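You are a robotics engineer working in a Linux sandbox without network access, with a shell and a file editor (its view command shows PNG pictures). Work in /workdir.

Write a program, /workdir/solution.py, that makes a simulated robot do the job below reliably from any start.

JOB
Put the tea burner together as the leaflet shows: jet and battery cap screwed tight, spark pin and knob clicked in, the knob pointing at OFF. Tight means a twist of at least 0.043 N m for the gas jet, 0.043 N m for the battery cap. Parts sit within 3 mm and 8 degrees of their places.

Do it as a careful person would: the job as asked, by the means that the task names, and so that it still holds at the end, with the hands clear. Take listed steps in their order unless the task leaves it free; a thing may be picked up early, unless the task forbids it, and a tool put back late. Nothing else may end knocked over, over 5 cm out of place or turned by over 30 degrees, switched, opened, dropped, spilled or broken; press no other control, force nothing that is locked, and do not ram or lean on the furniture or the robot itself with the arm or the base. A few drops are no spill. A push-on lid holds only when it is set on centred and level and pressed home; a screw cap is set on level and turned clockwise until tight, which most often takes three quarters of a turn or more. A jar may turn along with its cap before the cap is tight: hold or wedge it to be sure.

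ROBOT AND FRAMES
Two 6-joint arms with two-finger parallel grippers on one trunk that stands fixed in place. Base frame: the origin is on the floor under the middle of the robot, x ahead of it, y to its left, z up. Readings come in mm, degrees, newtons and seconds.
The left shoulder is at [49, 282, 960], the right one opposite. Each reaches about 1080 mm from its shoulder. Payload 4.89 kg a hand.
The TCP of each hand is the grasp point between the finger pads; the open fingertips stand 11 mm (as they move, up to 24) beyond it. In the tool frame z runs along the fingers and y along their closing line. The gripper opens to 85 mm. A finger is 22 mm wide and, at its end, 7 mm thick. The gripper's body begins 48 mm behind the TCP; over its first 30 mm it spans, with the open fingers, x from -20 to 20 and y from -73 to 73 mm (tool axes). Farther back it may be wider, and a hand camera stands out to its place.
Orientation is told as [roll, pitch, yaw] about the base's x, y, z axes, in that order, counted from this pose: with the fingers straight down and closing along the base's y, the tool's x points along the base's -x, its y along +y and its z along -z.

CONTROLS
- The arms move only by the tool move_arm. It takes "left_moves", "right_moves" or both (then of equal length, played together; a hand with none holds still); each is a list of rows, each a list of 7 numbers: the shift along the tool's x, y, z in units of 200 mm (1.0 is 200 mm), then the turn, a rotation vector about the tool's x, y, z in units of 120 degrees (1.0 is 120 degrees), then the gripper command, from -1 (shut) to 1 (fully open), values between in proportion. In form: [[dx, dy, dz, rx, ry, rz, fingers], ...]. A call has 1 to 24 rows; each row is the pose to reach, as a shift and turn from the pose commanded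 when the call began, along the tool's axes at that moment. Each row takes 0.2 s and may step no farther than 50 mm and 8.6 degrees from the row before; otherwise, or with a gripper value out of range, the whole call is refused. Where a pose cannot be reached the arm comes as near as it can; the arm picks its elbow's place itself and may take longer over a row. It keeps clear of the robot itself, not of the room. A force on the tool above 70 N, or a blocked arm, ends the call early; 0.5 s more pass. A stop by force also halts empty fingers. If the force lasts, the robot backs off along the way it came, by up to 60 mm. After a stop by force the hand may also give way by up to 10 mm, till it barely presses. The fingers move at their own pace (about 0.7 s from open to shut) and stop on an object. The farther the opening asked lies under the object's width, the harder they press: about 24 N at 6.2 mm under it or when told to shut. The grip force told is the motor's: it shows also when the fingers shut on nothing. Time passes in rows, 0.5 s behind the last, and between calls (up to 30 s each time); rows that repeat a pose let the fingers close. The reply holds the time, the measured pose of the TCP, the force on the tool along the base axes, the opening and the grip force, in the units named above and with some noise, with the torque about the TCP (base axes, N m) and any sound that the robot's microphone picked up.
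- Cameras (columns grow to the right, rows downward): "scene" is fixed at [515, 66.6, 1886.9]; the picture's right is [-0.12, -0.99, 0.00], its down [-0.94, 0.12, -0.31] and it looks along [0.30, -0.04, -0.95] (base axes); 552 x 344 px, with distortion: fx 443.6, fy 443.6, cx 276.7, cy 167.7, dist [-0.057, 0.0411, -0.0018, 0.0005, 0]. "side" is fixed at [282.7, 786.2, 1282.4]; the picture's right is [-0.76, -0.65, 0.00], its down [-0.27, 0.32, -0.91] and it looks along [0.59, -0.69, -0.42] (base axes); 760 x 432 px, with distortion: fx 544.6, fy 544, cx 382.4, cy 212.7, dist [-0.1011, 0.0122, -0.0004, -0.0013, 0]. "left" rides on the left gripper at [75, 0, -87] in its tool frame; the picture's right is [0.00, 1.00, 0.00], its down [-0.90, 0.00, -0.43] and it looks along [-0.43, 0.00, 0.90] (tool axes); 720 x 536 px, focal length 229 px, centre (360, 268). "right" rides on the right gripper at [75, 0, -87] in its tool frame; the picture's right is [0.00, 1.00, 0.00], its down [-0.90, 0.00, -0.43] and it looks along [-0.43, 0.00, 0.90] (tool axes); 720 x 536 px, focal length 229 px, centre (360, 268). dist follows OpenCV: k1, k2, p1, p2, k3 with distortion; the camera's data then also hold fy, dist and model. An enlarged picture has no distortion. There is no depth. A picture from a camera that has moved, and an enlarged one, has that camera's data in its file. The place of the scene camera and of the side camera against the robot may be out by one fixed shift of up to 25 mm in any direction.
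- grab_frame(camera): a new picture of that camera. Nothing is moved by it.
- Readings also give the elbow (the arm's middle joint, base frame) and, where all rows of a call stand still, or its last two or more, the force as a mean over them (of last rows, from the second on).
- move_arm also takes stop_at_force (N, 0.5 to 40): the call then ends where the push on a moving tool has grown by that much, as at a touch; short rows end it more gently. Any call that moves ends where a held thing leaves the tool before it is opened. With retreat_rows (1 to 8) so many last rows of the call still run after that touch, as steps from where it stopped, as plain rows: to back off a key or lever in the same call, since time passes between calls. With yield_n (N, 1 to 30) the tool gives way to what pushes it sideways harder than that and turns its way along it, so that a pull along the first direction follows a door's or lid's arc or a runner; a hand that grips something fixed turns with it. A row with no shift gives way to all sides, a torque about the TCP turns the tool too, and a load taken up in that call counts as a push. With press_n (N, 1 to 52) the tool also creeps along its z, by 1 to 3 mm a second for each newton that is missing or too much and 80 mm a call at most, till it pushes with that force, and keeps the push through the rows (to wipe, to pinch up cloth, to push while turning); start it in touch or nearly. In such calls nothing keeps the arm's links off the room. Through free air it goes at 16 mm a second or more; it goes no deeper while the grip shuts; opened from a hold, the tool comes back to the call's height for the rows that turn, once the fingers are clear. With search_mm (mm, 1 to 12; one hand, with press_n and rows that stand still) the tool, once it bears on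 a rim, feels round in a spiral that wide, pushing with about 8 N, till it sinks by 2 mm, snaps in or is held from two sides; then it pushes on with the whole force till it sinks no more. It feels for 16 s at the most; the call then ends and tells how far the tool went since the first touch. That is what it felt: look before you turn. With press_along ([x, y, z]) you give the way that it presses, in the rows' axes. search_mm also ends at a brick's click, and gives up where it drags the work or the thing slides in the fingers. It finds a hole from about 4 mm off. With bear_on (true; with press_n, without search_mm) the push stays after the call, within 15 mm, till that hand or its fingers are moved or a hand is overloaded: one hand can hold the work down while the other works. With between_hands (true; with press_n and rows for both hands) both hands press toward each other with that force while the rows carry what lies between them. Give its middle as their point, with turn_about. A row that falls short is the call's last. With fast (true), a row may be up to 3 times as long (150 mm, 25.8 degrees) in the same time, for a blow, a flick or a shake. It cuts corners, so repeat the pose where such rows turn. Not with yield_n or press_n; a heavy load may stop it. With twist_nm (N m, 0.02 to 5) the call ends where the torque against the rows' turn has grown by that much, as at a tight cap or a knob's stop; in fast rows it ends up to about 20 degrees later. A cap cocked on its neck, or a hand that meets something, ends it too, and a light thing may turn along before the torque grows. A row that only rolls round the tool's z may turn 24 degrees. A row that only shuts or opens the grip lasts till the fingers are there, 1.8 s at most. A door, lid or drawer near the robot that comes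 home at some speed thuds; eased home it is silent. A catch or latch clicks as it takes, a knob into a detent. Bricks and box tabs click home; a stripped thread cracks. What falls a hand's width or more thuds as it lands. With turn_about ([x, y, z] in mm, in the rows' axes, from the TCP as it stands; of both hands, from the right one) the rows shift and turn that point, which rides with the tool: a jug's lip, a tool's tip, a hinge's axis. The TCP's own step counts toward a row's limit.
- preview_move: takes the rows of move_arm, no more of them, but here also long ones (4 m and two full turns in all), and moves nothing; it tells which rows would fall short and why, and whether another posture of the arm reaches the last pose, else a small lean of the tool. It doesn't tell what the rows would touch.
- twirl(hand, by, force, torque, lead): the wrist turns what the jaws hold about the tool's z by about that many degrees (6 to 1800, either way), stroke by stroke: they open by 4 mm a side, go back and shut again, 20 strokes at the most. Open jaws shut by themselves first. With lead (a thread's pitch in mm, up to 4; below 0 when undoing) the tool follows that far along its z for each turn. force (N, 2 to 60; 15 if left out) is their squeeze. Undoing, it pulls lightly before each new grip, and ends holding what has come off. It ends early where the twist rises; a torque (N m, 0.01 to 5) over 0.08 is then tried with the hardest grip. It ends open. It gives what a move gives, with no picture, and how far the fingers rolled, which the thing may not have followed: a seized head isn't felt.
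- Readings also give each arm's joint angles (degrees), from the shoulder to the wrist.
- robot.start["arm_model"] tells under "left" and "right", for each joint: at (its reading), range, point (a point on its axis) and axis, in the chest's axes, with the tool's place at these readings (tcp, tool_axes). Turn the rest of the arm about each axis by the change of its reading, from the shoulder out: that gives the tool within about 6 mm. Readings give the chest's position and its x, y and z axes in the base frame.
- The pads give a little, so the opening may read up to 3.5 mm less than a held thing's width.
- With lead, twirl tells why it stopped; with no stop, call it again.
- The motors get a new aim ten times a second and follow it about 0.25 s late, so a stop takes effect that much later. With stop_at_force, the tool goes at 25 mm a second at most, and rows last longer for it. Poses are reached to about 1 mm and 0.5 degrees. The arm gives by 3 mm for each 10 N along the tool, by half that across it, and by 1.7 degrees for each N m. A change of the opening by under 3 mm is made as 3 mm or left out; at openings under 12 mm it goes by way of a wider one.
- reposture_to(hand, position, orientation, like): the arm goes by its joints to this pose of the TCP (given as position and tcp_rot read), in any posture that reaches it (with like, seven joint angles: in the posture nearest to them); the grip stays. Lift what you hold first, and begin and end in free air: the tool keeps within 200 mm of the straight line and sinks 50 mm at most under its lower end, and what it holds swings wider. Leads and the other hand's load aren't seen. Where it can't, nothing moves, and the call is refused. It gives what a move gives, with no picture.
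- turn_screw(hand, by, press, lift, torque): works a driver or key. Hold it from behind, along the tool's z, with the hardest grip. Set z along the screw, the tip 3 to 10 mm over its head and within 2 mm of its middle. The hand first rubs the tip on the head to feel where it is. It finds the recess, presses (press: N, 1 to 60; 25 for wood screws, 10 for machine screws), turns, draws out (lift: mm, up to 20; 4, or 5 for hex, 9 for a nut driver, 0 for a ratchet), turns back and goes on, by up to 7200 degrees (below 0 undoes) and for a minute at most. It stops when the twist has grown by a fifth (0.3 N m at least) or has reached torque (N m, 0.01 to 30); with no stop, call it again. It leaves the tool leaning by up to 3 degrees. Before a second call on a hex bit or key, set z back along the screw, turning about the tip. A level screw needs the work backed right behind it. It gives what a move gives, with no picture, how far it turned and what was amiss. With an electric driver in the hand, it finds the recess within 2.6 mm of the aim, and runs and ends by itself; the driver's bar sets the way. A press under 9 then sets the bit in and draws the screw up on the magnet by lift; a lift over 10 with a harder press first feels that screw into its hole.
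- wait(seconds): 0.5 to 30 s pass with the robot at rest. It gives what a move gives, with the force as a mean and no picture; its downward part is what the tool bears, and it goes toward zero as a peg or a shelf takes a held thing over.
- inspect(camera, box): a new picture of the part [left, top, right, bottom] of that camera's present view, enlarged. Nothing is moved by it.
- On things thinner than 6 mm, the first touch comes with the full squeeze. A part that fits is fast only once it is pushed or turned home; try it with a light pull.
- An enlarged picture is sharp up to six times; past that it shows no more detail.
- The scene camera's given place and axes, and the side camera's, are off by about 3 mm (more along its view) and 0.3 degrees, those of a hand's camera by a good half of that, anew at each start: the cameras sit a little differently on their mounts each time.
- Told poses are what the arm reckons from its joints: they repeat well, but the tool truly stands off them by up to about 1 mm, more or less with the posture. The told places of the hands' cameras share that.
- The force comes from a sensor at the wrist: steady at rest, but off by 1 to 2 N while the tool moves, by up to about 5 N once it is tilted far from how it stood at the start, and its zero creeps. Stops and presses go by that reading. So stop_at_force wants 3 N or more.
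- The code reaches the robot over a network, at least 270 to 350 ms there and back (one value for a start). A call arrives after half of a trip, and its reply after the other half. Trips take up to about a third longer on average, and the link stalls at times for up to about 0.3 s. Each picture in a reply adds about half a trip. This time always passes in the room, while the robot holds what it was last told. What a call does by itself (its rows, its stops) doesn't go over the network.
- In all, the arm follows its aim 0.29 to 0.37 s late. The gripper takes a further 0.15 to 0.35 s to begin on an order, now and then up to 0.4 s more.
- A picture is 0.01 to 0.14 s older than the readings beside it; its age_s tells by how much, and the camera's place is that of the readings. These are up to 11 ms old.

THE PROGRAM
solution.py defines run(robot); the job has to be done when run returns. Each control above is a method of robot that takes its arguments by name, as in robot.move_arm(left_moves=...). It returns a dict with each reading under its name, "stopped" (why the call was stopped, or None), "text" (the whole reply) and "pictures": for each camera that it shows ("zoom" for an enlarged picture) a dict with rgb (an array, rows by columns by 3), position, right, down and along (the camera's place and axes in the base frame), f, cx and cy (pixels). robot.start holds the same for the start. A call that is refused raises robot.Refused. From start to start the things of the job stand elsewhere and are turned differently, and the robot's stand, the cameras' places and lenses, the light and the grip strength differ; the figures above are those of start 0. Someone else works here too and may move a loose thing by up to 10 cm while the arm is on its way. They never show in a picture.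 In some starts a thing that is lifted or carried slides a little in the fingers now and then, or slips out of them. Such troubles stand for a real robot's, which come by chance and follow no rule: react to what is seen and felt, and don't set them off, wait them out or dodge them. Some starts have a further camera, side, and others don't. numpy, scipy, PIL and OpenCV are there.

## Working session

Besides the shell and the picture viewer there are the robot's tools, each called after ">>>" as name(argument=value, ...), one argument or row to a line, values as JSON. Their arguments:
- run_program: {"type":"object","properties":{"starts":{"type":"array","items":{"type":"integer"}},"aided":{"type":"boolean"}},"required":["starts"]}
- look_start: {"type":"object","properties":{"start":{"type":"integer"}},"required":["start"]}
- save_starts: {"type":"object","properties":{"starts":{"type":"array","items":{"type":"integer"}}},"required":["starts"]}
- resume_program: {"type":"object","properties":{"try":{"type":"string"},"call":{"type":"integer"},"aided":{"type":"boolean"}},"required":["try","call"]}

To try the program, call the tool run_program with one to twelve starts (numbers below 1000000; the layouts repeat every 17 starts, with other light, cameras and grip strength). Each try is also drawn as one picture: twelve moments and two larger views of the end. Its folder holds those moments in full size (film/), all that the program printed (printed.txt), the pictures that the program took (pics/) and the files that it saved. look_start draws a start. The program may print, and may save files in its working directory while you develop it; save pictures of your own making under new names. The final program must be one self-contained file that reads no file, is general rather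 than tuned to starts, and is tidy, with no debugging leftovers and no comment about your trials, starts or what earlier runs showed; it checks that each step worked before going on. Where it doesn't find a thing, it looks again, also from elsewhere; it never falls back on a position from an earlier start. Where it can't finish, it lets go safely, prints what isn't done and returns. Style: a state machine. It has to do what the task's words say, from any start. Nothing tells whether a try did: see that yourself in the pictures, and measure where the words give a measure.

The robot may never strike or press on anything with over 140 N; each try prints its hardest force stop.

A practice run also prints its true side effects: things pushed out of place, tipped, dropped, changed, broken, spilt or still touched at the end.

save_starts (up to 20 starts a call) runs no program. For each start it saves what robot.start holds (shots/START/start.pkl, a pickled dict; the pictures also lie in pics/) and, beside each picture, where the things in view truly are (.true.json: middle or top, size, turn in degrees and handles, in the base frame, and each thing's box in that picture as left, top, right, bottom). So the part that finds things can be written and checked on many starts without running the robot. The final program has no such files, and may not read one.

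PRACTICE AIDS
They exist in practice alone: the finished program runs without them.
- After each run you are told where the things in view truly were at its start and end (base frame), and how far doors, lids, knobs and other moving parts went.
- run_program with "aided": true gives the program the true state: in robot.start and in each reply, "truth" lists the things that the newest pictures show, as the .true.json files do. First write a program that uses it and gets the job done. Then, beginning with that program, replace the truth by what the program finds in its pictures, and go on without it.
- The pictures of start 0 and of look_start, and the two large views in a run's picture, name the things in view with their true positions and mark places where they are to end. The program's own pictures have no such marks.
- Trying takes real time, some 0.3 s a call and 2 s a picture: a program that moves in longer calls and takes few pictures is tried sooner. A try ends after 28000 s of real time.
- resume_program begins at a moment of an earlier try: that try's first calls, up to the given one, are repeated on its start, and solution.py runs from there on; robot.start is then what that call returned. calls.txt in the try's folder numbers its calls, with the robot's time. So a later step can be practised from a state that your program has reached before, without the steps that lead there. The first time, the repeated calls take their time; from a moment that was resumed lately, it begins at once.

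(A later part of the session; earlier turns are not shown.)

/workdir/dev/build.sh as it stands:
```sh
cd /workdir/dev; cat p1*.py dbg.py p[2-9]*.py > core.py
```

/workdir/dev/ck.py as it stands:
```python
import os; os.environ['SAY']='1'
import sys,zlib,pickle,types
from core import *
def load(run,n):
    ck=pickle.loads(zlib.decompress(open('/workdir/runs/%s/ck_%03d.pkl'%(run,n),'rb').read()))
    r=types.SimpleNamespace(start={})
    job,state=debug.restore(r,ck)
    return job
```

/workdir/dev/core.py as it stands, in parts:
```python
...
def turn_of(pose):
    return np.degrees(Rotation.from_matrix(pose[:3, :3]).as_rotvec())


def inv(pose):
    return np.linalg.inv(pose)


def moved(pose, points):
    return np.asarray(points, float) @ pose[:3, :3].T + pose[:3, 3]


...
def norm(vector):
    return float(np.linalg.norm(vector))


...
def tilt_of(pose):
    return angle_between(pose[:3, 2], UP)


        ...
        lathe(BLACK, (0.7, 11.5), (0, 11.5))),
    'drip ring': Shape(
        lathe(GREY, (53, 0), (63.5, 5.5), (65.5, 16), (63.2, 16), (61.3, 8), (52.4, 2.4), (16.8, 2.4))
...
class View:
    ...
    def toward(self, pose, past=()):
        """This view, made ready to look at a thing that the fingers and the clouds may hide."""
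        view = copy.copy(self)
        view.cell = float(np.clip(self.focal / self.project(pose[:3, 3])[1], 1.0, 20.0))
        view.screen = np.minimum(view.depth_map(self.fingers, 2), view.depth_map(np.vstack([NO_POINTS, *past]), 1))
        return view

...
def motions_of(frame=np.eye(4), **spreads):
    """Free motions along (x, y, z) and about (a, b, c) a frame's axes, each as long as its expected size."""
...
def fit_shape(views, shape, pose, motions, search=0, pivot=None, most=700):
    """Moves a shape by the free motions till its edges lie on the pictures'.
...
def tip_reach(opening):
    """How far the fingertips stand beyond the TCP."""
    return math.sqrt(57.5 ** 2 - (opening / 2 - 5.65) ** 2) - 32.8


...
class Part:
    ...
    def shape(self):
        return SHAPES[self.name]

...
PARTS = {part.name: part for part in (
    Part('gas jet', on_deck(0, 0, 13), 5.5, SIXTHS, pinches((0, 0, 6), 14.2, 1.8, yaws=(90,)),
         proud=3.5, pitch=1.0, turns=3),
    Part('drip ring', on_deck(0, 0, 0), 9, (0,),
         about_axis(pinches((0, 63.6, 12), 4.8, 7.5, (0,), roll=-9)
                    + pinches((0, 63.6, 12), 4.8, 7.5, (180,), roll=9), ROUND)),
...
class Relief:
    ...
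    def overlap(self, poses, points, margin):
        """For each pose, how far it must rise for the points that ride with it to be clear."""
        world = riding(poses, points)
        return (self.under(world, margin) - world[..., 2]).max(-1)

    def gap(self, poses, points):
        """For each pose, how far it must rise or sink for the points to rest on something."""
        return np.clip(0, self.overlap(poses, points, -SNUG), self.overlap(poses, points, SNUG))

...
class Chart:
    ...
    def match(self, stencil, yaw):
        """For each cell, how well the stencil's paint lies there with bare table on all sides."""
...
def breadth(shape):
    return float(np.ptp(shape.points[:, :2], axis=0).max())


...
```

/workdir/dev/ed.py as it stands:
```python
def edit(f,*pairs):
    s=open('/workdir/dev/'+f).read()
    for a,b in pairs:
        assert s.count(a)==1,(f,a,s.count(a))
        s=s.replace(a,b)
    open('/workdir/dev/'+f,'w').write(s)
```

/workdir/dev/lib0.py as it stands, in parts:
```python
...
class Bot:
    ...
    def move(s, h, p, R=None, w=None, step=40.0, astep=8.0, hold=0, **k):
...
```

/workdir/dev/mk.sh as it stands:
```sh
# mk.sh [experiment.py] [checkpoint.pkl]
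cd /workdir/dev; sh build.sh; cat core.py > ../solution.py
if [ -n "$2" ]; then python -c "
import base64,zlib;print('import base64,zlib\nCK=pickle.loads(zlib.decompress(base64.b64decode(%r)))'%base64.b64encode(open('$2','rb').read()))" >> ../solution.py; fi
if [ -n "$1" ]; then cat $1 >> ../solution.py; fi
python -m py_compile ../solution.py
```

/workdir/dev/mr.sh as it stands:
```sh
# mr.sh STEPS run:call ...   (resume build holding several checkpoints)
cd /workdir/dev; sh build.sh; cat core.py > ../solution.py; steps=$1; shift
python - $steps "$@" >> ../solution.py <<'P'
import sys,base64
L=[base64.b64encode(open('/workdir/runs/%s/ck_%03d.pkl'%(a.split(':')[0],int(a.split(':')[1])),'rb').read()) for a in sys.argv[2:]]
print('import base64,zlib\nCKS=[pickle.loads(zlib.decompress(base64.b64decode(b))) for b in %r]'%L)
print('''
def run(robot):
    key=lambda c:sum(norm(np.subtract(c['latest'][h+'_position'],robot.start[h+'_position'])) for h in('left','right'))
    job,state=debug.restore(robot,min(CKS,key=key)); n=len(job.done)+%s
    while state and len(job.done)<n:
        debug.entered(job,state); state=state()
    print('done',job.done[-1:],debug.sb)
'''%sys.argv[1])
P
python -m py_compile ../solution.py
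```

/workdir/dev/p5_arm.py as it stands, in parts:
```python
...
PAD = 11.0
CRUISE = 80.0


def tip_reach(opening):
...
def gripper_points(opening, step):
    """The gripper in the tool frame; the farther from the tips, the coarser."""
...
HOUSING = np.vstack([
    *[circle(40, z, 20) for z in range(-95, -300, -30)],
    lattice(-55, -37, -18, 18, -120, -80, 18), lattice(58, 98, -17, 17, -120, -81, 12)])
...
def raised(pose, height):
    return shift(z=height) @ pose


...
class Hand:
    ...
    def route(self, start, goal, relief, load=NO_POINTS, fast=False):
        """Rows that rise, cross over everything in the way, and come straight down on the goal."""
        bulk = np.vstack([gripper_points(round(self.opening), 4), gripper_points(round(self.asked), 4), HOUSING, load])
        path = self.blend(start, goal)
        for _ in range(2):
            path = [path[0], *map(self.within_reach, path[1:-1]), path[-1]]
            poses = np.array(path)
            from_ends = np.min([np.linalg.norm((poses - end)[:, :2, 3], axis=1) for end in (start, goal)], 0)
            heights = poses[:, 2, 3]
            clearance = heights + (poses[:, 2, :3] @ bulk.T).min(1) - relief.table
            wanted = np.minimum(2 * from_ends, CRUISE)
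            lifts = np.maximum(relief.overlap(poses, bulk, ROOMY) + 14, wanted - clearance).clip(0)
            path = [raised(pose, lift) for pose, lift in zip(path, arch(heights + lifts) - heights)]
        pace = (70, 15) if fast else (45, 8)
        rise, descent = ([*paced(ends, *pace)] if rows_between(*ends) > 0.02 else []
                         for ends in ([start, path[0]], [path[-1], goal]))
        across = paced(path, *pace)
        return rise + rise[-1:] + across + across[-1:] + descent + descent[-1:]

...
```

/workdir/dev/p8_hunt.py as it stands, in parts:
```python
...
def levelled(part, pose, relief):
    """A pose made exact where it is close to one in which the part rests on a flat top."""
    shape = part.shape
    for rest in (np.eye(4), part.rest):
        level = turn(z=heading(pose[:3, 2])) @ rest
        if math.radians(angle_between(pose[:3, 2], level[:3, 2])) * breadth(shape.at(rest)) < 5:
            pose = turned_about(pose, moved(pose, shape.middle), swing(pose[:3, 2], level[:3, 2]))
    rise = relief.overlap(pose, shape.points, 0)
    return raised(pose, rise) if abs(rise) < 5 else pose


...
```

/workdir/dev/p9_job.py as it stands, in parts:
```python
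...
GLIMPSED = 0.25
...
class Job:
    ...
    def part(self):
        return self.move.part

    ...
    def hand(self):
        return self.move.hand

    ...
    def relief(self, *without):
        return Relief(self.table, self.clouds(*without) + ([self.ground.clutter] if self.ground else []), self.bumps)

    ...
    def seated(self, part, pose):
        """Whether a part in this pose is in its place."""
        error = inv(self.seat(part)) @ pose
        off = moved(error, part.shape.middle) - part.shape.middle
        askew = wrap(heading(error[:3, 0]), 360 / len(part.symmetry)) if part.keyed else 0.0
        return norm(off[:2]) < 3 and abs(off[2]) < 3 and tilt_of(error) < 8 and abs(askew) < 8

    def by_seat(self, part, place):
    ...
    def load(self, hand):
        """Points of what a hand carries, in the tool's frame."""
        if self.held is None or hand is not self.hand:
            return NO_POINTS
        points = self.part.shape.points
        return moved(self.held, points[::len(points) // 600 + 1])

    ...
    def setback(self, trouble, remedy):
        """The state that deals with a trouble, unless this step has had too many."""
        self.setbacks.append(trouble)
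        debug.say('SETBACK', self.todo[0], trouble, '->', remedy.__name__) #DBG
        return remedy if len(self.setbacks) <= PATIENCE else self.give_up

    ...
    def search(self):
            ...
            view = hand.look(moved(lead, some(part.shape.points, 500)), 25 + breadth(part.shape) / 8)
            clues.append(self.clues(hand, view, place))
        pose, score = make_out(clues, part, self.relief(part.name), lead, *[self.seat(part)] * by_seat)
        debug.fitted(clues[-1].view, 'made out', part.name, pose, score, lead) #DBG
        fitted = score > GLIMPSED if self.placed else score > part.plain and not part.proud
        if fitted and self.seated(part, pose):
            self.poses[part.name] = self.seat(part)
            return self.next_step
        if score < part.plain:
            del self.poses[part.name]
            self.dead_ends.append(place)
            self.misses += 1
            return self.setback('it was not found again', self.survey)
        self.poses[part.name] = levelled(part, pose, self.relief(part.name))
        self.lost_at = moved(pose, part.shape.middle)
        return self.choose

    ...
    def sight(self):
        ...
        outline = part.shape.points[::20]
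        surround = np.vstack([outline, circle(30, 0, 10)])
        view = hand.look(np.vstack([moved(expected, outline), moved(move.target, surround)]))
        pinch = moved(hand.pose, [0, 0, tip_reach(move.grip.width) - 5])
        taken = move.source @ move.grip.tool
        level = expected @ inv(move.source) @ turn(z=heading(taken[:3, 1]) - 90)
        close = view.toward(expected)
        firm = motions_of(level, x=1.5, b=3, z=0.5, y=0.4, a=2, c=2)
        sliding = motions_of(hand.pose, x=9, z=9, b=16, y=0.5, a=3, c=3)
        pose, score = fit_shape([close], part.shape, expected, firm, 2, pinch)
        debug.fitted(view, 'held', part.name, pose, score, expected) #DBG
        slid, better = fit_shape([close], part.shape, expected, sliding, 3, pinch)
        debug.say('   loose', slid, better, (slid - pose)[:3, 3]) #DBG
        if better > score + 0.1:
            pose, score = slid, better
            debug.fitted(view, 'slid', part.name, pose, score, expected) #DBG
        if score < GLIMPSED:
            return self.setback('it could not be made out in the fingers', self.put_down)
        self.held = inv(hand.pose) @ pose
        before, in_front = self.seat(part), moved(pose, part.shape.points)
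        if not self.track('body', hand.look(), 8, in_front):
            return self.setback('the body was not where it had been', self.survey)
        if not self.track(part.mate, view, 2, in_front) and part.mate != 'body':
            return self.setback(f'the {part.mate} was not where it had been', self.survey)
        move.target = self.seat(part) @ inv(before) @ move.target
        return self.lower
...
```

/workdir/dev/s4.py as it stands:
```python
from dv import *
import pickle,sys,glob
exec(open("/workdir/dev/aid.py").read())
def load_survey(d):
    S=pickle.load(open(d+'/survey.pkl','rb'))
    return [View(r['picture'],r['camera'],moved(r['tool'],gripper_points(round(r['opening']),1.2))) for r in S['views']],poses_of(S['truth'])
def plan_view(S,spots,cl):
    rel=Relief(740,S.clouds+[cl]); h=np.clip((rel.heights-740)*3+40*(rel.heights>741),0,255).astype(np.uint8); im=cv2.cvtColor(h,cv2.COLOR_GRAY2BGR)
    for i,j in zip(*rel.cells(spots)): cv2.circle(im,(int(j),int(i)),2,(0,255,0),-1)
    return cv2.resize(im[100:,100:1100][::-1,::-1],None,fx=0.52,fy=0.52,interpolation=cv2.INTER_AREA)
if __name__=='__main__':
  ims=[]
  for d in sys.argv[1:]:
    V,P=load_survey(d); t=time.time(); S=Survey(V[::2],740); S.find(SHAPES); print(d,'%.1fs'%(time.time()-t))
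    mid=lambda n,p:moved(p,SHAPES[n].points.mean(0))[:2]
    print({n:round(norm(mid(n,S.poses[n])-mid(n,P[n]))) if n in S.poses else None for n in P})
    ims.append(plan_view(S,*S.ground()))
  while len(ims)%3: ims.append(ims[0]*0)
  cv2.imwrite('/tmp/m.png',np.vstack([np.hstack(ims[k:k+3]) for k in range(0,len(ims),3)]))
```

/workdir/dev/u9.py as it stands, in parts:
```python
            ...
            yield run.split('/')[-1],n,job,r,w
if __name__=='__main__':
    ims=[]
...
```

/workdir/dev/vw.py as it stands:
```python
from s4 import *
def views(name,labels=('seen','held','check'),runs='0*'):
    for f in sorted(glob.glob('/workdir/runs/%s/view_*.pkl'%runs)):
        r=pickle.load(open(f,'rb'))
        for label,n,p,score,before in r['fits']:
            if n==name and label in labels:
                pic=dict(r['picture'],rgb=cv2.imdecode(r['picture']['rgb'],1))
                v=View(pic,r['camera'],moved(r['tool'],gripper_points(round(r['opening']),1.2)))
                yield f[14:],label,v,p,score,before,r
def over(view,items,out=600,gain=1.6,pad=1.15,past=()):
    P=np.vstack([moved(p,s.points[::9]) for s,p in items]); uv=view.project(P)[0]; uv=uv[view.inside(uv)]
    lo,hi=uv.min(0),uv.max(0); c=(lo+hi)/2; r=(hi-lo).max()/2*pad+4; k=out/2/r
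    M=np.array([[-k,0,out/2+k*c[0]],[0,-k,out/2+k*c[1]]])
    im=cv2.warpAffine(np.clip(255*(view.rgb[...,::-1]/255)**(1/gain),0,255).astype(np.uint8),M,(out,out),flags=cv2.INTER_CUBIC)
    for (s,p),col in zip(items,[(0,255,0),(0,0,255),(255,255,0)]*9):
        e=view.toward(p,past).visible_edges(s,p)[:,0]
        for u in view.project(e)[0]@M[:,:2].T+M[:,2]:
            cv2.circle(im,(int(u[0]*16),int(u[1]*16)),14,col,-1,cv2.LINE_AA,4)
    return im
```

```bash
cd /workdir/dev; cat > u15.py <<'P'
from vw import *
import multiprocessing as mp
L=[x for x in views('drip ring',('held',),'0[34]*') if x[0][:3]>='026']
def work(k):
    f,label,view,p,score,expected,r=L[k]; part=PARTS['drip ring']; tool=r['tool']
    pinch=moved(tool,[0,0,tip_reach(4.8)-5]); close=view.toward(expected)
    sliding=motions_of(tool,x=9,z=9,b=16,y=0.5,a=3,c=3)
    slid,better=fit_shape([close],part.shape,expected,sliding,3,pinch)
    old,so=(slid,better) if better>score+0.1 else (p,score)
    hung,sh=fit_shape([close],part.shape,expected,motions_of(tool,a=14,c=10,z=8,x=3,b=6,y=0.7),3,pinch)
    new,sn=(hung,sh) if sh>so+0.05 else (old,so)
    spun,ss=fit_shape([close],part.shape,new,motions_of(new,c=14),1,new[:3,3])
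    d=inv(tool)@old@inv(inv(tool)@expected)
    return '%-26s firm %.2f slid %.2f hung %.2f spun %.2f dyaw %5.1f | old turn %s  new-old %s %s'%(f[:-4].replace('start','').replace('view_',''),score,better,sh,ss,turn_of(inv(new)@spun)[2],turn_of(d).round(0),(new-old)[:3,3].round(1),turn_of(new@inv(old)).round(0))
if __name__=='__main__':
    print(len(L))
    with mp.Pool(8) as P: print('\n'.join(P.map(work,range(len(L)))[-45:]))
P
nproc; time python u15.py
```

```text
2
42
030_22/257                 firm 0.35 slid 0.72 hung 0.71 spun 0.72 dyaw  -0.0 | old turn [2. 0. 1.]  new-old [0. 0. 0.] [-0. -0. -0.]
030_31/050                 firm 0.27 slid 0.64 hung 0.65 spun 0.65 dyaw   0.1 | old turn [2. 0. 0.]  new-old [0. 0. 0.] [-0.  0.  0.]
030_39/066                 firm 0.72 slid 0.73 hung 0.73 spun 0.72 dyaw   0.1 | old turn [ 2. -0.  1.]  new-old [0. 0. 0.] [0. 0. 0.]
030_65/050                 firm 0.21 slid 0.55 hung 0.55 spun 0.55 dyaw  -0.1 | old turn [ 2. -1.  2.]  new-old [0. 0. 0.] [ 0. -0.  0.]
031_22/066                 firm 0.33 slid 0.72 hung 0.72 spun 0.72 dyaw  -0.0 | old turn [ 2. -0.  1.]  new-old [0. 0. 0.] [-0. -0. -0.]
031_49/057                 firm 0.61 slid 0.65 hung 0.65 spun 0.63 dyaw   0.4 | old turn [-2. -0. -3.]  new-old [0. 0. 0.] [0. 0. 0.]
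031_50/102                 firm 0.28 slid 0.70 hung 0.70 spun 0.70 dyaw  -0.0 | old turn [ 2. -1.  3.]  new-old [0. 0. 0.] [-0.  0. -0.]
031_51/068                 firm 0.69 slid 0.69 hung 0.69 spun 0.69 dyaw   0.0 | old turn [-2. -0. -1.]  new-old [0. 0. 0.] [-0. -0. -0.]
033_201/050                firm 0.26 slid 0.29 hung 0.64 spun 0.64 dyaw  -0.1 | old turn [-0. -0. -1.]  new-old [ 1.5 -0.7 -7.9] [-4.  1. -5.]
033_201/071                firm 0.73 slid 0.73 hung 0.73 spun 0.73 dyaw  -0.4 | old turn [ 1. -1. -0.]  new-old [0. 0. 0.] [-0. -0.  0.]
033_208/076                firm 0.42 slid 0.62 hung 0.62 spun 0.62 dyaw   0.1 | old turn [-2. -1. -3.]  new-old [0. 0. 0.] [-0. -0. -0.]
037_201/084                firm 0.62 slid 0.62 hung 0.62 spun 0.62 dyaw   0.1 | old turn [ 2. -0.  1.]  new-old [0. 0. 0.] [0. 0. 0.]
037_208/089                firm 0.75 slid 0.75 hung 0.75 spun 0.75 dyaw   0.2 | old turn [-2. -0. -3.]  new-old [0. 0. 0.] [ 0.  0. -0.]
037_22/081                 firm 0.72 slid 0.72 hung 0.72 spun 0.72 dyaw   0.0 | old turn [2. 0. 0.]  new-old [0. 0. 0.] [-0. -0.  0.]
041_224/076                firm 0.72 slid 0.72 hung 0.72 spun 0.72 dyaw  -0.2 | old turn [ 2. -0.  2.]  new-old [0. 0. 0.] [ 0. -0.  0.]
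041_225/072                firm 0.62 slid 0.62 hung 0.62 spun 0.62 dyaw   0.2 | old turn [-2. -0. -2.]  new-old [0. 0. 0.] [-0.  0. -0.]
041_226/066                firm 0.32 slid 0.75 hung 0.75 spun 0.75 dyaw  -0.0 | old turn [2. 0. 2.]  new-old [0. 0. 0.] [-0. -0.  0.]
041_227/050                firm 0.74 slid 0.74 hung 0.74 spun 0.74 dyaw   0.3 | old turn [ 2.  0. -1.]  new-old [0. 0. 0.] [0. 0. 0.]
041_228/066                firm 0.74 slid 0.74 hung 0.75 spun 0.74 dyaw   0.1 | old turn [ 2. -0.  1.]  new-old [0. 0. 0.] [-0.  0.  0.]
041_229/066                firm 0.28 slid 0.70 hung 0.70 spun 0.70 dyaw   0.0 | old turn [-2. -0. -0.]  new-old [0. 0. 0.] [-0. -0. -0.]
041_230/066                firm 0.66 slid 0.67 hung 0.67 spun 0.66 dyaw   0.2 | old turn [ 2. -0.  1.]  new-old [0. 0. 0.] [-0. -0. -0.]
041_231/057                firm 0.15 slid 0.64 hung 0.64 spun 0.64 dyaw   0.0 | old turn [ 2. -1. -0.]  new-old [0. 0. 0.] [ 0.  0. -0.]
041_232/051                firm 0.69 slid 0.69 hung 0.69 spun 0.70 dyaw  -0.0 | old turn [-1.  0.  1.]  new-old [0. 0. 0.] [-0. -0. -0.]
041_233/050                firm 0.25 slid 0.69 hung 0.69 spun 0.69 dyaw  -0.1 | old turn [2. 0. 3.]  new-old [0. 0. 0.] [ 0. -0. -0.]
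041_234/067                firm 0.26 slid 0.67 hung 0.67 spun 0.67 dyaw   0.0 | old turn [ 3.  0. -1.]  new-old [0. 0. 0.] [ 0.  0. -0.]
041_235/050                firm 0.41 slid 0.67 hung 0.67 spun 0.67 dyaw   0.1 | old turn [ 2.  0. -1.]  new-old [0. 0. 0.] [-0. -0.  0.]
042_232/059                firm 0.68 slid 0.68 hung 0.68 spun 0.68 dyaw  -0.0 | old turn [-1. -1.  1.]  new-old [0. 0. 0.] [ 0. -0.  0.]
042_236/065                firm 0.25 slid 0.67 hung 0.67 spun 0.67 dyaw  -0.0 | old turn [-2. -1.  2.]  new-old [0. 0. 0.] [ 0.  0. -0.]
042_237/065                firm 0.59 slid 0.68 hung 0.68 spun 0.68 dyaw  -0.0 | old turn [ 2. -1. -1.]  new-old [-0.1  0.1 -0.3] [ 0.  0. -0.]
042_238/068                firm 0.69 slid 0.70 hung 0.70 spun 0.70 dyaw   0.2 | old turn [-2. -0. -2.]  new-old [0. 0. 0.] [ 0. -0.  0.]
042_239/053                firm 0.28 slid 0.67 hung 0.67 spun 0.67 dyaw   0.0 | old turn [-2. -0. -1.]  new-old [0. 0. 0.] [-0.  0.  0.]
042_240/051                firm 0.21 slid 0.28 hung 0.72 spun 0.72 dyaw  -0.0 | old turn [ 2. -1. -0.]  new-old [-0.5 -2.7 -6. ] [-4. -1.  1.]
042_240/064                firm 0.65 slid 0.65 hung 0.65 spun 0.65 dyaw  -0.1 | old turn [ 2. -0.  1.]  new-old [0. 0. 0.] [-0. -0. -0.]
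042_241/068                firm 0.73 slid 0.73 hung 0.73 spun 0.73 dyaw  -0.1 | old turn [ 2. -0.  2.]  new-old [0. 0. 0.] [-0. -0.  0.]
042_242/063                firm 0.18 slid 0.70 hung 0.76 spun 0.76 dyaw  -0.0 | old turn [-2. -1. -2.]  new-old [ 0. -0.  0.] [ 0. -0. -5.]
042_242/095                firm 0.28 slid 0.26 hung 0.66 spun 0.67 dyaw  -0.1 | old turn [-0. -1. -1.]  new-old [ 1.7 -0.4 -8.8] [-4.  1. -3.]
042_242/101                firm 0.21 slid 0.28 hung 0.67 spun 0.67 dyaw  -0.1 | old turn [-0. -2. -0.]  new-old [  1.3  -1.5 -11.4] [-6.  2. -3.]
042_242/125                firm 0.27 slid 0.68 hung 0.68 spun 0.67 dyaw  -0.0 | old turn [ 4. -1. -0.]  new-old [0. 0. 0.] [-0.  0.  0.]
042_243/062                firm 0.32 slid 0.75 hung 0.75 spun 0.76 dyaw  -0.0 | old turn [ 2. -0.  1.]  new-old [0. 0. 0.] [ 0. -0.  0.]
042_244/087                firm 0.21 slid 0.32 hung 0.70 spun 0.71 dyaw   0.2 | old turn [-2. -6.  1.]  new-old [-0.5 -3.8  0.8] [-8.  4.  5.]
042_245/066                firm 0.62 slid 0.63 hung 0.63 spun 0.63 dyaw   0.3 | old turn [ 2. -0.  0.]  new-old [0. 0. 0.] [ 0.  0. -0.]
042_249/051                firm 0.57 slid 0.57 hung 0.57 spun 0.57 dyaw  -0.0 | old turn [-1. -0.  0.]  new-old [0. 0. 0.] [ 0. -0.  0.]
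real	0m11.415s
user	0m17.707s
sys	0m1.482s
```

```bash
cd /workdir/dev; cat > u16.py <<'P'
from vw import *
import multiprocessing as mp
L=[(n,)+x for n in PARTS if n!='drip ring' for x in views(n,('held',),'042*')]
def work(k):
    n,f,label,view,p,score,expected,r=L[k]; part=PARTS[n]; tool=r['tool']
    pinch=moved(tool,[0,0,tip_reach(r['opening'])-5]); close=view.toward(expected)
    hung,sh=fit_shape([close],part.shape,expected,motions_of(tool,a=14,c=10,z=8,x=3,b=6,y=0.7),3,pinch)
    return n,f,score,sh,(hung-p)[:3,3].round(1),turn_of(hung@inv(p)).round(0)
if __name__=='__main__':
    print(len(L))
    with mp.Pool(2) as P: R=P.map(work,range(len(L)))
    for n in PARTS:
        d=[r[3]-r[2] for r in R if r[0]==n]
        if d: print(n,np.round([min(d),np.median(d),max(d)],2))
    for r in R:
        if r[3]>r[2]+0.05: print(r)
P
time python u16.py
```

```text
124
gas jet [-0.    0.01  0.02]
spark pin [-0.04  0.    0.03]
burner cup [-0.01 -0.    0.03]
flame ring [-0.    0.    0.01]
burner cap [-0.01  0.    0.01]
pan support [0.   0.01 0.05]
trivet [-0.    0.01  0.05]
knob collar [-0. -0.  0.]
gas knob [-0.    0.    0.14]
battery [0.01 0.02 0.03]
battery cap [-0.01  0.    0.01]
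('pan support', '042_start243/view_151.pkl', 0.46940209837574115, 0.520461114870414, array([-0.9,  0.9,  0.8]), array([0., 1., 0.]))
('trivet', '042_start232/view_166.pkl', 0.6228575893714826, 0.6729480852274718, array([-0.2, -0. ,  2.3]), array([ 0., -2., -0.]))
('gas knob', '042_start232/view_193.pkl', 0.6273538949616427, 0.764214725910719, array([-1.8, -1.6,  1.8]), array([ 3., -1., -6.]))
real	0m9.074s
user	0m14.266s
sys	0m1.162s
```

```bash
cd /workdir/dev; python - <<'P'
from ed import edit
edit('p9_job.py',
("""        sliding = motions_of(hand.pose, x=9, z=9, b=16, y=0.5, a=3, c=3)
""","""        sliding = motions_of(hand.pose, x=9, z=9, b=16, y=0.5, a=3, c=3)
        sagging = motions_of(hand.pose, a=14, c=10, z=8, x=3, b=6, y=0.7)
"""),
("""        slid, better = fit_shape([close], part.shape, expected, sliding, 3, pinch)
""","""        loose = [fit_shape([close], part.shape, expected, motions, 3, pinch) for motions in (sliding, sagging)]
        slid, better = max(loose, key=lambda fit: fit[1])
"""),
("""        if score < GLIMPSED:
            return self.setback('it could not be made out in the fingers'""","""        if score < part.plain:
            return self.setback('it could not be made out in the fingers'"""))
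edit('p8_hunt.py',("rise = relief.overlap(pose, shape.points, 0)","rise = relief.gap(pose, shape.points)"))
edit('p5_arm.py',
("""        bulk = np.vstack([gripper_points(round(self.opening), 4), gripper_points(round(self.asked), 4), HOUSING, load])
""","""        fingers = [gripper_points(round(opening), 4) for opening in (self.opening, self.asked)]
        sagging = load + np.outer(np.linalg.norm(load[:, :2], axis=1), [0, 0, SAG])
        bulk = np.vstack([*fingers, HOUSING, load, sagging])
"""),
("CRUISE = 80.0\n","CRUISE = 80.0\nSAG = 0.2\n"))
P
grep -n "levelled" p*.py; sh build.sh; python - <<'P'
from ck import *
job=load('042_start242',88); part=PARTS['drip ring']
r=pickle.load(open('/workdir/runs/042_start242/view_088.pkl','rb')); p=r['fits'][-1][2]
print(p[:3,3], levelled(part,p,job.relief('drip ring'))[:3,3])
job=load('042_start242',102)
h=job.hand; over=raised(job.move.target,15)@inv(job.held)
for p in h.route(h.pose,over,job.relief(),job.load(h)): print(p[:3,3].round())
P
```

```text
p8_hunt.py:122:def levelled(part, pose, relief):
p9_job.py:247:        self.poses[part.name] = levelled(part, pose, self.relief(part.name))
[897.69085788 -68.97592813 811.15869039] [897.69085788 -68.97592813 812.23209721]
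[ 896. -141.  895.]
[ 896. -141.  895.]
[ 891. -182.  903.]
[ 886. -224.  902.]
[ 880. -265.  898.]
[ 875. -307.  894.]
[ 870. -349.  890.]
[ 865. -391.  886.]
[ 860. -432.  883.]
[ 854. -474.  879.]
[ 849. -516.  875.]
[ 846. -541.  844.]
[ 843. -564.  808.]
[ 843. -564.  808.]
[ 843. -564.  787.]
[ 843. -564.  787.]
```

```bash
cd /workdir/dev; mkdir -p old/v35; cp p*.py old/v35/; sh mr.sh 2 042_start242:62 042_start242:70; sed -n 58,74p ../runs/042_start242/calls.txt | cut -c1-100
```

```text
58 146.0 s inspect
59 150.3 s move_arm
60 151.8 s move_arm
61 157.6 s move_arm
62 159.1 s move_arm
63 159.4 s inspect
64 160.1 s inspect
65 161.8 s move_arm
66 164.0 s move_arm
67 175.8 s move_arm
68 177.3 s move_arm
69 178.7 s move_arm
70 179.0 s inspect
71 181.9 s move_arm
72 182.2 s inspect
73 183.0 s inspect
74 185.8 s move_arm
```

>>> resume_program(
  try="042_start242",
  call=62,
)

```text
start 242: the program ran to its end; ended at 241 s after 42 calls; force stops 0; side effects: none; picture: runs/043_start242/film.png
truly, at the start (base frame, mm): tea burner body middle [876.0, -74.0, 785.0], turned -92.0 degrees; drip ring middle [974.0, -521.0, 748.0], turned 70.0 degrees; burner cup middle [956.0, -364.0, 756.0], turned 106.0 degrees; flame ring middle [744.0, -331.0, 748.0], turned 17.0 degrees; burner cap middle [854.0, -265.0, 746.0], turned -88.0 degrees; pan support middle [960.0, 335.0, 772.0], turned 55.0 degrees; tea pan trivet middle [768.0, 324.0, 750.0], turned 173.0 degrees; knob collar middle [714.0, -420.0, 744.0], turned 141.0 degrees; battery middle [744.0, 77.0, 765.0], turned 66.0 degrees; gas jet middle [792.0, -238.0, 746.0], turned -129.0 degrees; spark pin middle [784.0, 131.0, 745.0], turned -113.0 degrees; gas knob middle [1063.0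, 151.0, 753.0], turned -48.0 degrees; battery cap middle [924.0, 152.0, 752.0], turned 8.0 degrees; parts block middle [767.0, 167.0, 751.0], turned -99.0 degrees
truly, at the end (base frame, mm): tea burner body middle [876.0, -75.0, 785.0], turned -92.0 degrees; drip ring middle [898.0, -75.0, 818.0], turned -93.0 degrees; burner cup middle [956.0, -364.0, 756.0], turned 106.0 degrees; flame ring middle [744.0, -331.0, 748.0], turned 17.0 degrees; burner cap middle [854.0, -265.0, 746.0], turned -88.0 degrees; pan support middle [960.0, 335.0, 772.0], turned 55.0 degrees; tea pan trivet middle [768.0, 324.0, 750.0], turned 173.0 degrees; knob collar middle [714.0, -420.0, 744.0], turned 141.0 degrees; battery middle [744.0, 77.0, 765.0], turned 66.0 degrees; gas jet middle [898.0, -76.0, 829.0], turned -123.0 degrees; spark pin middle [935.0, -77.0, 831.0], turned -171.0 degrees; gas knob middle [1063.0, 151.0, 753.0], turned -48.0 degrees; battery cap middle [924.0, 152.0, 752.0], turned 8.0 degrees; leaflet middle [1215.0, -67.0, 873.0], turned -87.0 degrees; parts block middle [774.0, 206.0, 751.0], turned -100.0 degrees
done ['spark pin'] ['71 pin: no grip on is fr']
```

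>>> resume_program(
  try="042_start242",
  call=70,
)

```text
start 242: the program ran to its end; ended at 289 s after 53 calls; force stops 0; side effects: none; picture: runs/044_start242/film.png
truly, at the start (base frame, mm): tea burner body middle [876.0, -74.0, 785.0], turned -92.0 degrees; drip ring middle [974.0, -521.0, 748.0], turned 70.0 degrees; burner cup middle [956.0, -364.0, 756.0], turned 106.0 degrees; flame ring middle [744.0, -331.0, 748.0], turned 17.0 degrees; burner cap middle [854.0, -265.0, 746.0], turned -88.0 degrees; pan support middle [960.0, 335.0, 772.0], turned 55.0 degrees; tea pan trivet middle [768.0, 324.0, 750.0], turned 173.0 degrees; knob collar middle [714.0, -420.0, 744.0], turned 141.0 degrees; battery middle [744.0, 77.0, 765.0], turned 66.0 degrees; gas jet middle [792.0, -238.0, 746.0], turned -129.0 degrees; spark pin middle [784.0, 131.0, 745.0], turned -113.0 degrees; gas knob middle [1063.0, 151.0, 753.0], turned -48.0 degrees; battery cap middle [924.0, 152.0, 752.0], turned 8.0 degrees; parts block middle [767.0, 167.0, 751.0], turned -99.0 degrees
truly, at the end (base frame, mm): tea burner body middle [876.0, -75.0, 785.0], turned -92.0 degrees; drip ring middle [898.0, -76.0, 818.0], turned -92.0 degrees; burner cup middle [956.0, -364.0, 756.0], turned 106.0 degrees; flame ring middle [744.0, -331.0, 748.0], turned 17.0 degrees; burner cap middle [854.0, -265.0, 746.0], turned -88.0 degrees; pan support middle [960.0, 335.0, 772.0], turned 55.0 degrees; tea pan trivet middle [768.0, 324.0, 750.0], turned 173.0 degrees; knob collar middle [714.0, -420.0, 744.0], turned 141.0 degrees; battery middle [744.0, 77.0, 765.0], turned 66.0 degrees; gas jet middle [898.0, -76.0, 829.0], turned -123.0 degrees; spark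 pin middle [935.0, -77.0, 831.0], turned -171.0 degrees; gas knob middle [1063.0, 151.0, 753.0], turned -48.0 degrees; battery cap middle [924.0, 152.0, 752.0], turned 8.0 degrees; leaflet middle [1215.0, -67.0, 873.0], turned -87.0 degrees; parts block middle [774.0, 205.0, 751.0], turned -100.0 degrees
done ['spark pin'] ['90 pin: no grip on is fr']
```

```bash
cd /workdir/dev; python lg.py 042_start244 50 122 | cut -c1-230 | head -70; grep -l "drip ring it slipped" ../runs/0[234]*/log.txt | head -20; cat ../runs/0[34]*/log.txt | grep SETBACK | sed 's/.*SETBACK //' | sort | uniq -c | sort -rn | head -50
```

```text
55 SURVEY body [876.0 -107.0] gas jet [877.0 -106.0] pan support [914.0 334.0] drip ring [997.0 -453.0] trivet [716.0 236.0] block [738.0 112.0] burner cup [850.0 -305.0] flame ring [720.0 -369.0] burner cap [848.0 -504.0] knob co
55 LEAD drip ring [991.7 -460.5 766.8 y 160.4 t 170.1]
60 MADE OUT drip ring [996.2 -451.7 740.3 y -111.6 t 0.6] 0.60 moved [4.5 8.8 -26.5] turn [156.8 70.9 7.6]
61 PLAN drip ring 1.60 right final w 4.80 20.80 pick [930.0 -444.1 771.7 y 83.4 t 171.0] spare 93 roll 86 place [888.5 -171.8 841.7 y -169.9 t 171.0] spare 56 roll -4
63 SEEN drip ring [996.2 -452.1 739.9 y -89.1 t 0.0] 0.73 moved [-0.1 -0.3 -0.0] turn [0.0 0.0 22.5]
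63 SETBACK drip ring it lay otherwise than it had seemed -> choose
64 PLAN drip ring 1.40 right final w 4.80 20.80 pick [932.0 -470.4 771.7 y 105.9 t 171.0] spare 88 roll 61 place [888.5 -171.8 841.7 y -169.9 t 171.0] spare 56 roll -4
66 SEEN drip ring [996.4 -451.8 739.9 y -89.0 t 0.0] 0.78 moved [0.2 0.3 -0.0] turn [0.0 0.0 0.1]
69 > r 20  [922.6 -399.9 996.5] [7.7 -0.4 -54.6] F [0.8 0.2 0.4] T [-0.01 0.11 -0.02] w 0.00 30.40 heard: thud | stopped in row 8 : the held thing left the tool; the commanded pose is now the measured one
69 SETBACK drip ring it slipped out of the fingers -> let_go
75 SURVEY body [876.0 -107.0] gas jet [877.0 -106.0] pan support [915.0 335.0] drip ring [992.0 -408.0] trivet [717.0 236.0] block [739.0 112.0] burner cup [850.0 -306.0] flame ring [719.0 -369.0] burner cap [848.0 -505.0] knob co
75 LEAD drip ring [985.5 -416.4 771.5 y 168.6 t 165.7]
80 MADE OUT drip ring [991.6 -406.0 739.6 y -78.3 t 0.3] 0.76 moved [6.1 10.4 -31.9] turn [120.2 120.3 15.6]
81 PLAN drip ring 1.40 right final w 4.80 20.80 pick [932.0 -436.0 771.7 y 116.7 t 171.0] spare 87 roll 52 place [888.5 -171.8 841.7 y -169.9 t 171.0] spare 56 roll -4
83 SEEN drip ring [991.9 -406.2 739.9 y -78.3 t 0.0] 0.74 moved [0.3 -0.3 0.0] turn [-0.0 -0.0 -0.1]
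87 HELD drip ring [875.2 -106.1 829.5 y -4.0 t 1.1] 0.21 moved [-1.6 -0.4 -0.9] turn [-1.0 0.3 0.8]
87 SLID drip ring [877.2 -103.7 820.0 y -6.8 t 5.9] 0.32 moved [0.5 2.0 -10.4] turn [2.5 -5.3 -1.9]
88 WIDE body [876.5 -106.3 740.5 y -4.8 t 0.0] 0.65 moved [-0.4 -0.2 0.6] turn [0.0 0.0 0.1]
88 MATE body [876.8 -106.0 740.3 y -4.8 t 0.0] 0.80 moved [0.3 0.3 0.4] turn [0.0 0.0 0.0]
90 LOWERED True height -4.66 off [-0.6 -0.4]
93 CHECK drip ring [876.6 -108.3 811.2 y -4.8 t 2.5] 0.68 moved [-0.2 -2.3 1.4] turn [2.4 -0.7 -0.0]
95 PLAN block -13.00 left VIA w 50 66 pick [739.2 111.7 773.7 y 151.2 t 180.0] spare 180 roll 14 place [707.3 128.4 773.7 y 151.2 t 180.0] spare 217 roll 15
95 SETBACK spark pin no grip on it is free -> approach
97 SEEN block [736.8 112.7 739.9 y -28.6 t 0.0] 0.88 moved [-2.4 1.0 0.0] turn [0.0 0.0 0.2]
97 NEIGHBOUR spark pin [778.5 79.0 744.9 y 23.3 t 90.0] 0.89 moved [-2.2 0.2 0.0] turn [-0.0 -0.0 0.0]
102 LOWERED True height -0.10 off [0.5 -0.2]
104 SETBACK spark pin it had to be gripped anew -> choose
105 PLAN spark pin 20.90 left VIA w 10 26 pick [799.2 87.9 765.6 y -156.7 t 180.0] spare 116 roll -37 place [741.5 382.6 765.6 y -120.0 t 180.0] spare 245 roll -51
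107 SEEN spark pin [814.2 94.4 744.9 y -156.2 t 90.0] 0.81 moved [35.7 15.4 0.0] turn [-0.0 -0.0 -179.6]
107 SETBACK spark pin it lay otherwise than it had seemed -> choose
108 PLAN spark pin 21.30 left VIA w 10 26 pick [793.6 85.3 765.6 y -156.2 t 180.0] spare 120 roll -38 place [820.0 83.0 765.6 y 90.0 t 180.0] spare 94 roll 75
110 SEEN spark pin [814.5 94.7 744.9 y -156.4 t 90.0] 0.81 moved [0.2 0.3 0.0] turn [0.0 0.0 -0.2]
115 LOWERED True height 0.12 off [0.6 -0.4]
117 SETBACK spark pin it had to be gripped anew -> choose
../runs/031_start50/log.txt
../runs/037_start201/log.txt
../runs/042_start242/log.txt
../runs/042_start244/log.txt
     57 spark pin it had to be gripped anew -> choose
     31 spark pin no grip on it is free -> approach
     16 battery it was not found again -> survey
     14 pan support it was not where it had been -> survey
     13 burner cup no grip on it is free -> survey
     12 gas knob it had to be gripped anew -> choose
      6 spark pin it lay otherwise than it had seemed -> choose
      6 battery no grip on it is free -> survey
      5 drip ring it slipped out of the fingers -> let_go
      5 drip ring it lay otherwise than it had seemed -> choose
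      4 gas knob it lay otherwise than it had seemed -> choose
      4 drip ring it was not where it had been -> survey
      4 burner cup it was not found again -> survey
      4 battery the fingers did not close on it -> let_go
      3 trivet it was not found again -> survey
      3 spark pin it was not found again -> survey
      3 pan support it was not found again -> survey
      3 knob collar it was not found again -> survey
      3 gas knob it was not found again -> survey
      3 flame ring it was not found again -> survey
      3 drip ring it was not found again -> survey
      3 drip ring it had to be gripped anew -> choose
      3 burner cap it slipped out of the fingers -> let_go
      3 battery it slipped out of the fingers -> let_go
      3 battery cap it was not found again -> survey
      2 trivet it slipped out of the fingers -> let_go
      2 spark pin it was not where it had been -> survey
      2 gas jet it was not seen in its place -> search
      2 drip ring it was not seen in its place -> search
      2 drip ring it could not be made out in the fingers -> put_down
      2 burner cup it slipped out of the fingers -> let_go
      1 trivet it did not go down to its seat -> carry
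      1 knob collar it was not where it had been -> survey
      1 knob collar it slipped out of the fingers -> let_go
      1 gas knob it was not where it had been -> survey
      1 gas jet the table was not at the height supposed -> survey
      1 gas jet the fingers did not close on it -> let_go
      1 gas jet it was not where it had been -> survey
      1 gas jet it was not found again -> survey
      1 gas jet it had to be unscrewed -> carry
      1 gas jet it had to be unscrewed -> aim
      1 drip ring it did not go down to its seat -> carry
      1 burner cup it was not where it had been -> survey
      1 burner cap it had to be gripped anew -> search
      1 battery cap it was not where it had been -> survey
```

```bash
cd /workdir/dev; python - <<'P'
import glob,re,collections,numpy as np
from core import *
S=collections.defaultdict(list)
for f in sorted(glob.glob('../runs/04[1234]_*/log.txt')+glob.glob('../runs/03[0-9]_*/log.txt')):
    for l in open(f):
        m=re.match(r'\s*(\d+)\s+\S+ CHECK ([a-z ]+) \[.*tilt (\S+)\] (\d\.\d\d) moved \[(.*?)\]',l)
        if m:
            d=np.array(eval(m[5])); S[m[2]].append((norm(d[:2]),abs(d[2]),float(m[3]),float(m[4]),f.split('/')[2][:3]+'_'+f.split('/')[2][9:]))
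for p,v in S.items():
    print('%-12s %d'%(p,len(v)),'| off',' '.join('%.1f'%x[0] for x in sorted(v,key=lambda x:-x[0])[:5]),'| dz',' '.join('%.1f'%x[1] for x in sorted(v,key=lambda x:-x[1])[:4]),'| tilt',' '.join('%.1f'%x[2] for x in sorted(v,key=lambda x:-x[2])[:5]),'| score',' '.join('%.2f'%x[3] for x in sorted(v,key=lambda x:x[3])[:3]), max(v)[4])
P
```

```text
gas jet      39 | off 3.3 1.3 1.3 1.1 1.1 | dz 1.2 1.2 1.1 1.0 | tilt 1.6 1.5 1.5 1.5 1.5 | score 0.74 0.77 0.77 030_22
drip ring    41 | off 6.1 2.3 2.3 1.2 1.1 | dz 3.9 1.7 1.6 1.5 | tilt 5.6 2.7 2.5 0.4 0.4 | score 0.62 0.63 0.63 042_242
spark pin    39 | off 2.4 2.2 2.2 2.1 2.0 | dz 1.8 1.7 1.7 1.4 | tilt 3.1 3.1 2.3 1.9 1.6 | score 0.49 0.54 0.61 042_232
burner cup   36 | off 1.2 0.9 0.9 0.9 0.9 | dz 0.7 0.7 0.6 0.6 | tilt 0.4 0.4 0.4 0.3 0.3 | score 0.58 0.62 0.62 041_231
flame ring   36 | off 1.3 1.2 0.9 0.9 0.8 | dz 1.0 0.9 0.8 0.7 | tilt 0.7 0.5 0.5 0.4 0.4 | score 0.78 0.78 0.78 041_225
burner cap   36 | off 2.1 1.0 1.0 0.9 0.9 | dz 1.5 0.9 0.9 0.7 | tilt 3.7 0.6 0.5 0.4 0.4 | score 0.70 0.76 0.76 030_39
pan support  35 | off 2.5 1.6 1.5 1.3 1.2 | dz 1.3 1.3 1.1 1.0 | tilt 0.7 0.7 0.7 0.6 0.6 | score 0.50 0.52 0.53 042_232
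trivet       35 | off 2.6 2.5 1.7 1.2 1.1 | dz 1.4 1.1 1.1 1.0 | tilt 1.8 1.5 1.4 1.4 1.2 | score 0.57 0.58 0.59 041_231
knob collar  35 | off 1.6 1.2 1.1 1.0 1.0 | dz 1.6 1.5 1.3 1.2 | tilt 0.5 0.4 0.4 0.4 0.4 | score 0.82 0.83 0.85 037_208
gas knob     35 | off 2.7 2.4 2.1 1.7 1.7 | dz 1.4 1.2 1.2 1.2 | tilt 2.7 2.7 2.0 1.7 1.5 | score 0.66 0.66 0.67 041_234
battery      35 | off 2.2 2.1 2.1 2.0 1.8 | dz 1.3 0.9 0.8 0.7 | tilt 2.0 2.0 1.8 1.7 1.6 | score 0.86 0.87 0.88 042_249
battery cap  36 | off 2.6 1.8 1.7 1.6 1.6 | dz 2.2 2.1 2.0 1.9 | tilt 1.6 1.6 1.6 1.6 1.5 | score 0.76 0.77 0.78 042_232
```

```bash
cd /workdir/dev; python lg.py 030_start39 | grep -A6 -B6 "CHECK burner cap" | cut -c1-200; grep -n "def breadth" -A4 p*.py; cat ../runs/030_start39/printed.txt | tail -3
```

```text
153 PLAN burner cap 0.60 right final w 54 70 pick [831.1 -365.6 767.9 y -180.0 t 174.0] spare 179 roll -6 place [909.8 -99.8 877.9 y -165.1 t 174.0] spare 29 roll -2
155 SEEN burner cap [833.1 -366.4 739.3 y 0.0 t 0.0] 0.74 moved [1.4 -0.8 0.0] turn [0.0 0.0 0.0]
159 HELD burner cap [911.2 -99.9 868.4 y 14.5 t 0.2] 0.77 moved [-0.5 -0.1 0.1] turn [-0.3 -0.1 -0.0]
160 WIDE body [909.2 -99.0 739.9 y -0.0 t 0.0] 0.56 moved [-0.4 0.3 0.6] turn [0.0 0.0 0.0]
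160 MATE flame ring [910.8 -99.3 839.4 y 15.0 t 0.0] 0.85 moved [0.7 -0.0 0.1] turn [0.0 0.0 -0.0]
162 LOWERED True height -0.02 off [-0.6 -0.7]
165 CHECK burner cap [908.9 -100.3 850.7 y 14.9 t 3.7] 0.70 moved [-1.9 -1.0 1.5] turn [3.7 0.4 0.0]
167 PLAN pan support 12.00 left final w 45.50 61.50 pick [1085.1 208.4 816.4 y -171.6 t 133.0] spare 12 roll -10 place [945.9 -50.5 886.9 y 135.0 t 133.0] spare 65 roll 21
169 SEEN pan support [1103.1 148.6 739.3 y 142.5 t 0.0] 0.43 moved [0.9 -1.4 0.0] turn [0.0 0.0 89.0]
173 HELD pan support [909.0 -97.3 825.1 y -89.4 t 0.9] 0.47 moved [-0.1 1.7 0.4] turn [0.6 -0.2 0.5]
174 WIDE body [910.3 -100.5 739.6 y 0.2 t 0.0] 0.68 moved [1.1 -1.6 0.3] turn [0.0 0.0 0.2]
174 MATE body [910.3 -100.6 739.6 y 0.2 t 0.0] 0.76 moved [-0.0 -0.1 0.3] turn [0.0 0.0 0.0]
176 LOWERED True height 0.40 off [0.7 0.3]
p7_survey.py:120:def breadth(shape):
p7_survey.py-121-    return float(np.ptp(shape.points[:, :2], axis=0).max())
p7_survey.py-122-
p7_survey.py-123-
p7_survey.py-124-def is_round(points):
The tea burner is put together.
VERDICT ['trivet [ 3.3  0.  -0.5] yaw 0 tilt 0'] setbacks 74 pin: no grip on is fr / 114 cup: slipped out of t / 185 trivet: slipped out of t / 213 collar: not where had be
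```

```bash
cd /workdir/dev; python - <<'P'
from ed import edit
edit('p9_job.py',
("""        return norm(off[:2]) < 3 and abs(off[2]) < 3 and tilt_of(error) < 8 and abs(askew) < 8
""","""        level = tilt_of(error) < min(8, math.degrees(4.5 / breadth(part.shape)))
        return norm(off[:2]) < 3 and abs(off[2]) < 3 and level and abs(askew) < 8
"""))
P
cp p*.py old/v35/; grep -h "MADE OUT" ../runs/0[34]*/log.txt | grep -E "pan support|trivet|drip ring" | awk '{$1="";$2="";print}' | cut -c1-90 | head -40; cat x12.py; sh mk.sh x12.py
```

```text
  MADE OUT trivet [847.7 277.5 739.3 | yaw -8.4 tilt 0.0] 0.52 moved [-0.6, -0.2, -4.4] tu
  MADE OUT drip ring [944.1 -374.5 739.5 | yaw -119.7 tilt 0.6] 0.57 moved [-0.0, 3.3, -18
  MADE OUT trivet [783.3 278.1 752.2 | yaw -146.0 tilt 12.9] 0.45 moved [-1.4, 0.6, -5.7] 
  MADE OUT drip ring [883.3 -174.4 814.0 | yaw 129.5 tilt 4.9] 0.56 moved [2.0, 0.5, 4.6] 
  MADE OUT drip ring [925.7 -194.0 851.9 | yaw -111.5 tilt 46.3] 0.38 moved [44.1, -18.9, 
  MADE OUT drip ring [1002.9 -454.8 739.6 | yaw -74.5 tilt 0.7] 0.58 moved [-0.3, 5.3, -23
  MADE OUT drip ring [881.7 -175.2 809.2 | yaw -0.4 tilt 0.7] 0.63 moved [0.5, -0.1, -0.3]
  MADE OUT pan support [906.5 -201.5 913.5 | yaw -166.3 tilt 78.4] 0.14 moved [25.4, -26.2
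  MADE OUT pan support [880.7 -175.5 810.6 | yaw 91.9 tilt 0.3] 0.53 moved [-0.4, -1.1, 0.
  MADE OUT trivet [862.7 -169.6 879.9 | yaw 148.3 tilt 174.6] 0.22 moved [-18.4, 4.8, 13.0
  MADE OUT trivet [882.3 -175.4 866.7 | yaw 1.4 tilt 0.5] 0.55 moved [1.4, 0.0, -0.3] turn
  MADE OUT drip ring [838.1 -45.7 839.2 | yaw 65.7 tilt 163.3] 0.03 moved [-61.1, 28.8, 29
  MADE OUT drip ring [898.8 -75.1 809.1 | yaw -0.6 tilt 0.9] 0.45 moved [0.3, -0.8, -0.3] 
  MADE OUT pan support [924.0 -70.5 946.5 | yaw -123.6 tilt 95.3] 0.17 moved [25.3, 5.0, 1
  MADE OUT pan support [898.8 -75.4 810.4 | yaw -1.4 tilt 0.2] 0.49 moved [0.1, -0.3, 0.5]
  MADE OUT trivet [881.5 -75.3 857.3 | yaw 121.7 tilt 27.7] 0.22 moved [-17.2, -0.2, -9.6]
  MADE OUT trivet [900.0 -75.6 866.3 | yaw -1.7 tilt 0.8] 0.48 moved [0.5, -0.1, -0.6] tur
  MADE OUT drip ring [921.2 -77.3 879.1 | yaw 60.6 tilt 102.6] 0.12 moved [11.0, 23.2, 70.
  MADE OUT drip ring [909.4 -99.9 809.0 | yaw -1.8 tilt 0.8] 0.53 moved [-0.6, 1.3, -0.1] 
  MADE OUT pan support [969.0 -42.8 934.4 | yaw -167.4 tilt 115.2] 0.14 moved [59.2, 57.7,
  MADE OUT pan support [909.0 -100.5 810.8 | yaw 0.1 tilt 0.3] 0.54 moved [-1.0, 0.2, 1.2]
  MADE OUT trivet [888.4 -111.6 861.2 | yaw -37.1 tilt 21.5] 0.26 moved [-21.6, -10.9, -5.
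  MADE OUT trivet [910.0 -100.8 866.5 | yaw 0.2 tilt 0.6] 0.57 moved [0.3, -0.9, -0.1] tur
  MADE OUT pan support [863.6 255.6 740.5 | yaw 93.3 tilt 0.4] 0.44 moved [-0.7, -0.8, 2.2
  MADE OUT pan support [863.0 255.8 740.0 | yaw -176.5 tilt 0.3] 0.41 moved [-2.9, -2.0, 0
  MADE OUT pan support [863.4 255.5 740.2 | yaw -86.8 tilt 0.4] 0.48 moved [-3.0, -1.4, 1.
  MADE OUT pan support [863.5 255.8 740.3 | yaw -86.7 tilt 0.4] 0.45 moved [-1.7, -0.8, 0.
  MADE OUT pan support [863.3 255.6 740.9 | yaw 3.5 tilt 0.6] 0.46 moved [-1.3, -1.1, 3.1]
  MADE OUT pan support [863.2 256.1 740.2 | yaw -86.8 tilt 0.4] 0.43 moved [-2.7, -0.9, 1.
  MADE OUT pan support [863.6 255.6 739.9 | yaw -86.8 tilt 0.5] 0.47 moved [-2.8, -2.0, 1.
  MADE OUT pan support [863.2 255.7 740.3 | yaw 3.3 tilt 0.7] 0.46 moved [-2.3, -0.7, 1.2]
  MADE OUT pan support [863.1 255.5 739.9 | yaw -86.7 tilt 0.4] 0.45 moved [-0.9, -2.1, 2.
  MADE OUT pan support [863.6 255.4 740.1 | yaw -86.8 tilt 0.5] 0.46 moved [-2.8, -0.8, 1.
  MADE OUT pan support [863.1 255.6 740.7 | yaw -176.7 tilt 0.7] 0.43 moved [-1.9, -2.3, 0
  MADE OUT drip ring [899.9 -69.4 811.5 | yaw -9.1 tilt 2.7] 0.47 moved [1.1, 5.6, 1.7] tu
  MADE OUT drip ring [897.7 -69.0 811.2 | yaw -9.5 tilt 2.7] 0.66 moved [-0.5, -1.7, -24.3
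  MADE OUT drip ring [881.8 -453.1 828.1 | yaw -152.2 tilt 21.2] 0.52 moved [2.2, 0.1, 2.4
  MADE OUT drip ring [996.2 -451.7 740.3 | yaw -111.6 tilt 0.6] 0.60 moved [4.5, 8.8, -26.
  MADE OUT drip ring [991.6 -406.0 739.6 | yaw -78.3 tilt 0.3] 0.76 moved [6.1, 10.4, -31.
  MADE OUT drip ring [898.5 -69.3 812.1 | yaw -9.2 tilt 2.7] 0.51 moved [-0.3, 5.7, 2.3] t
def run(robot):
    job=Job(robot); state=job.survey
    while state:
        debug.entered(job,state); state=state()
    print(' / '.join(debug.sb))
```

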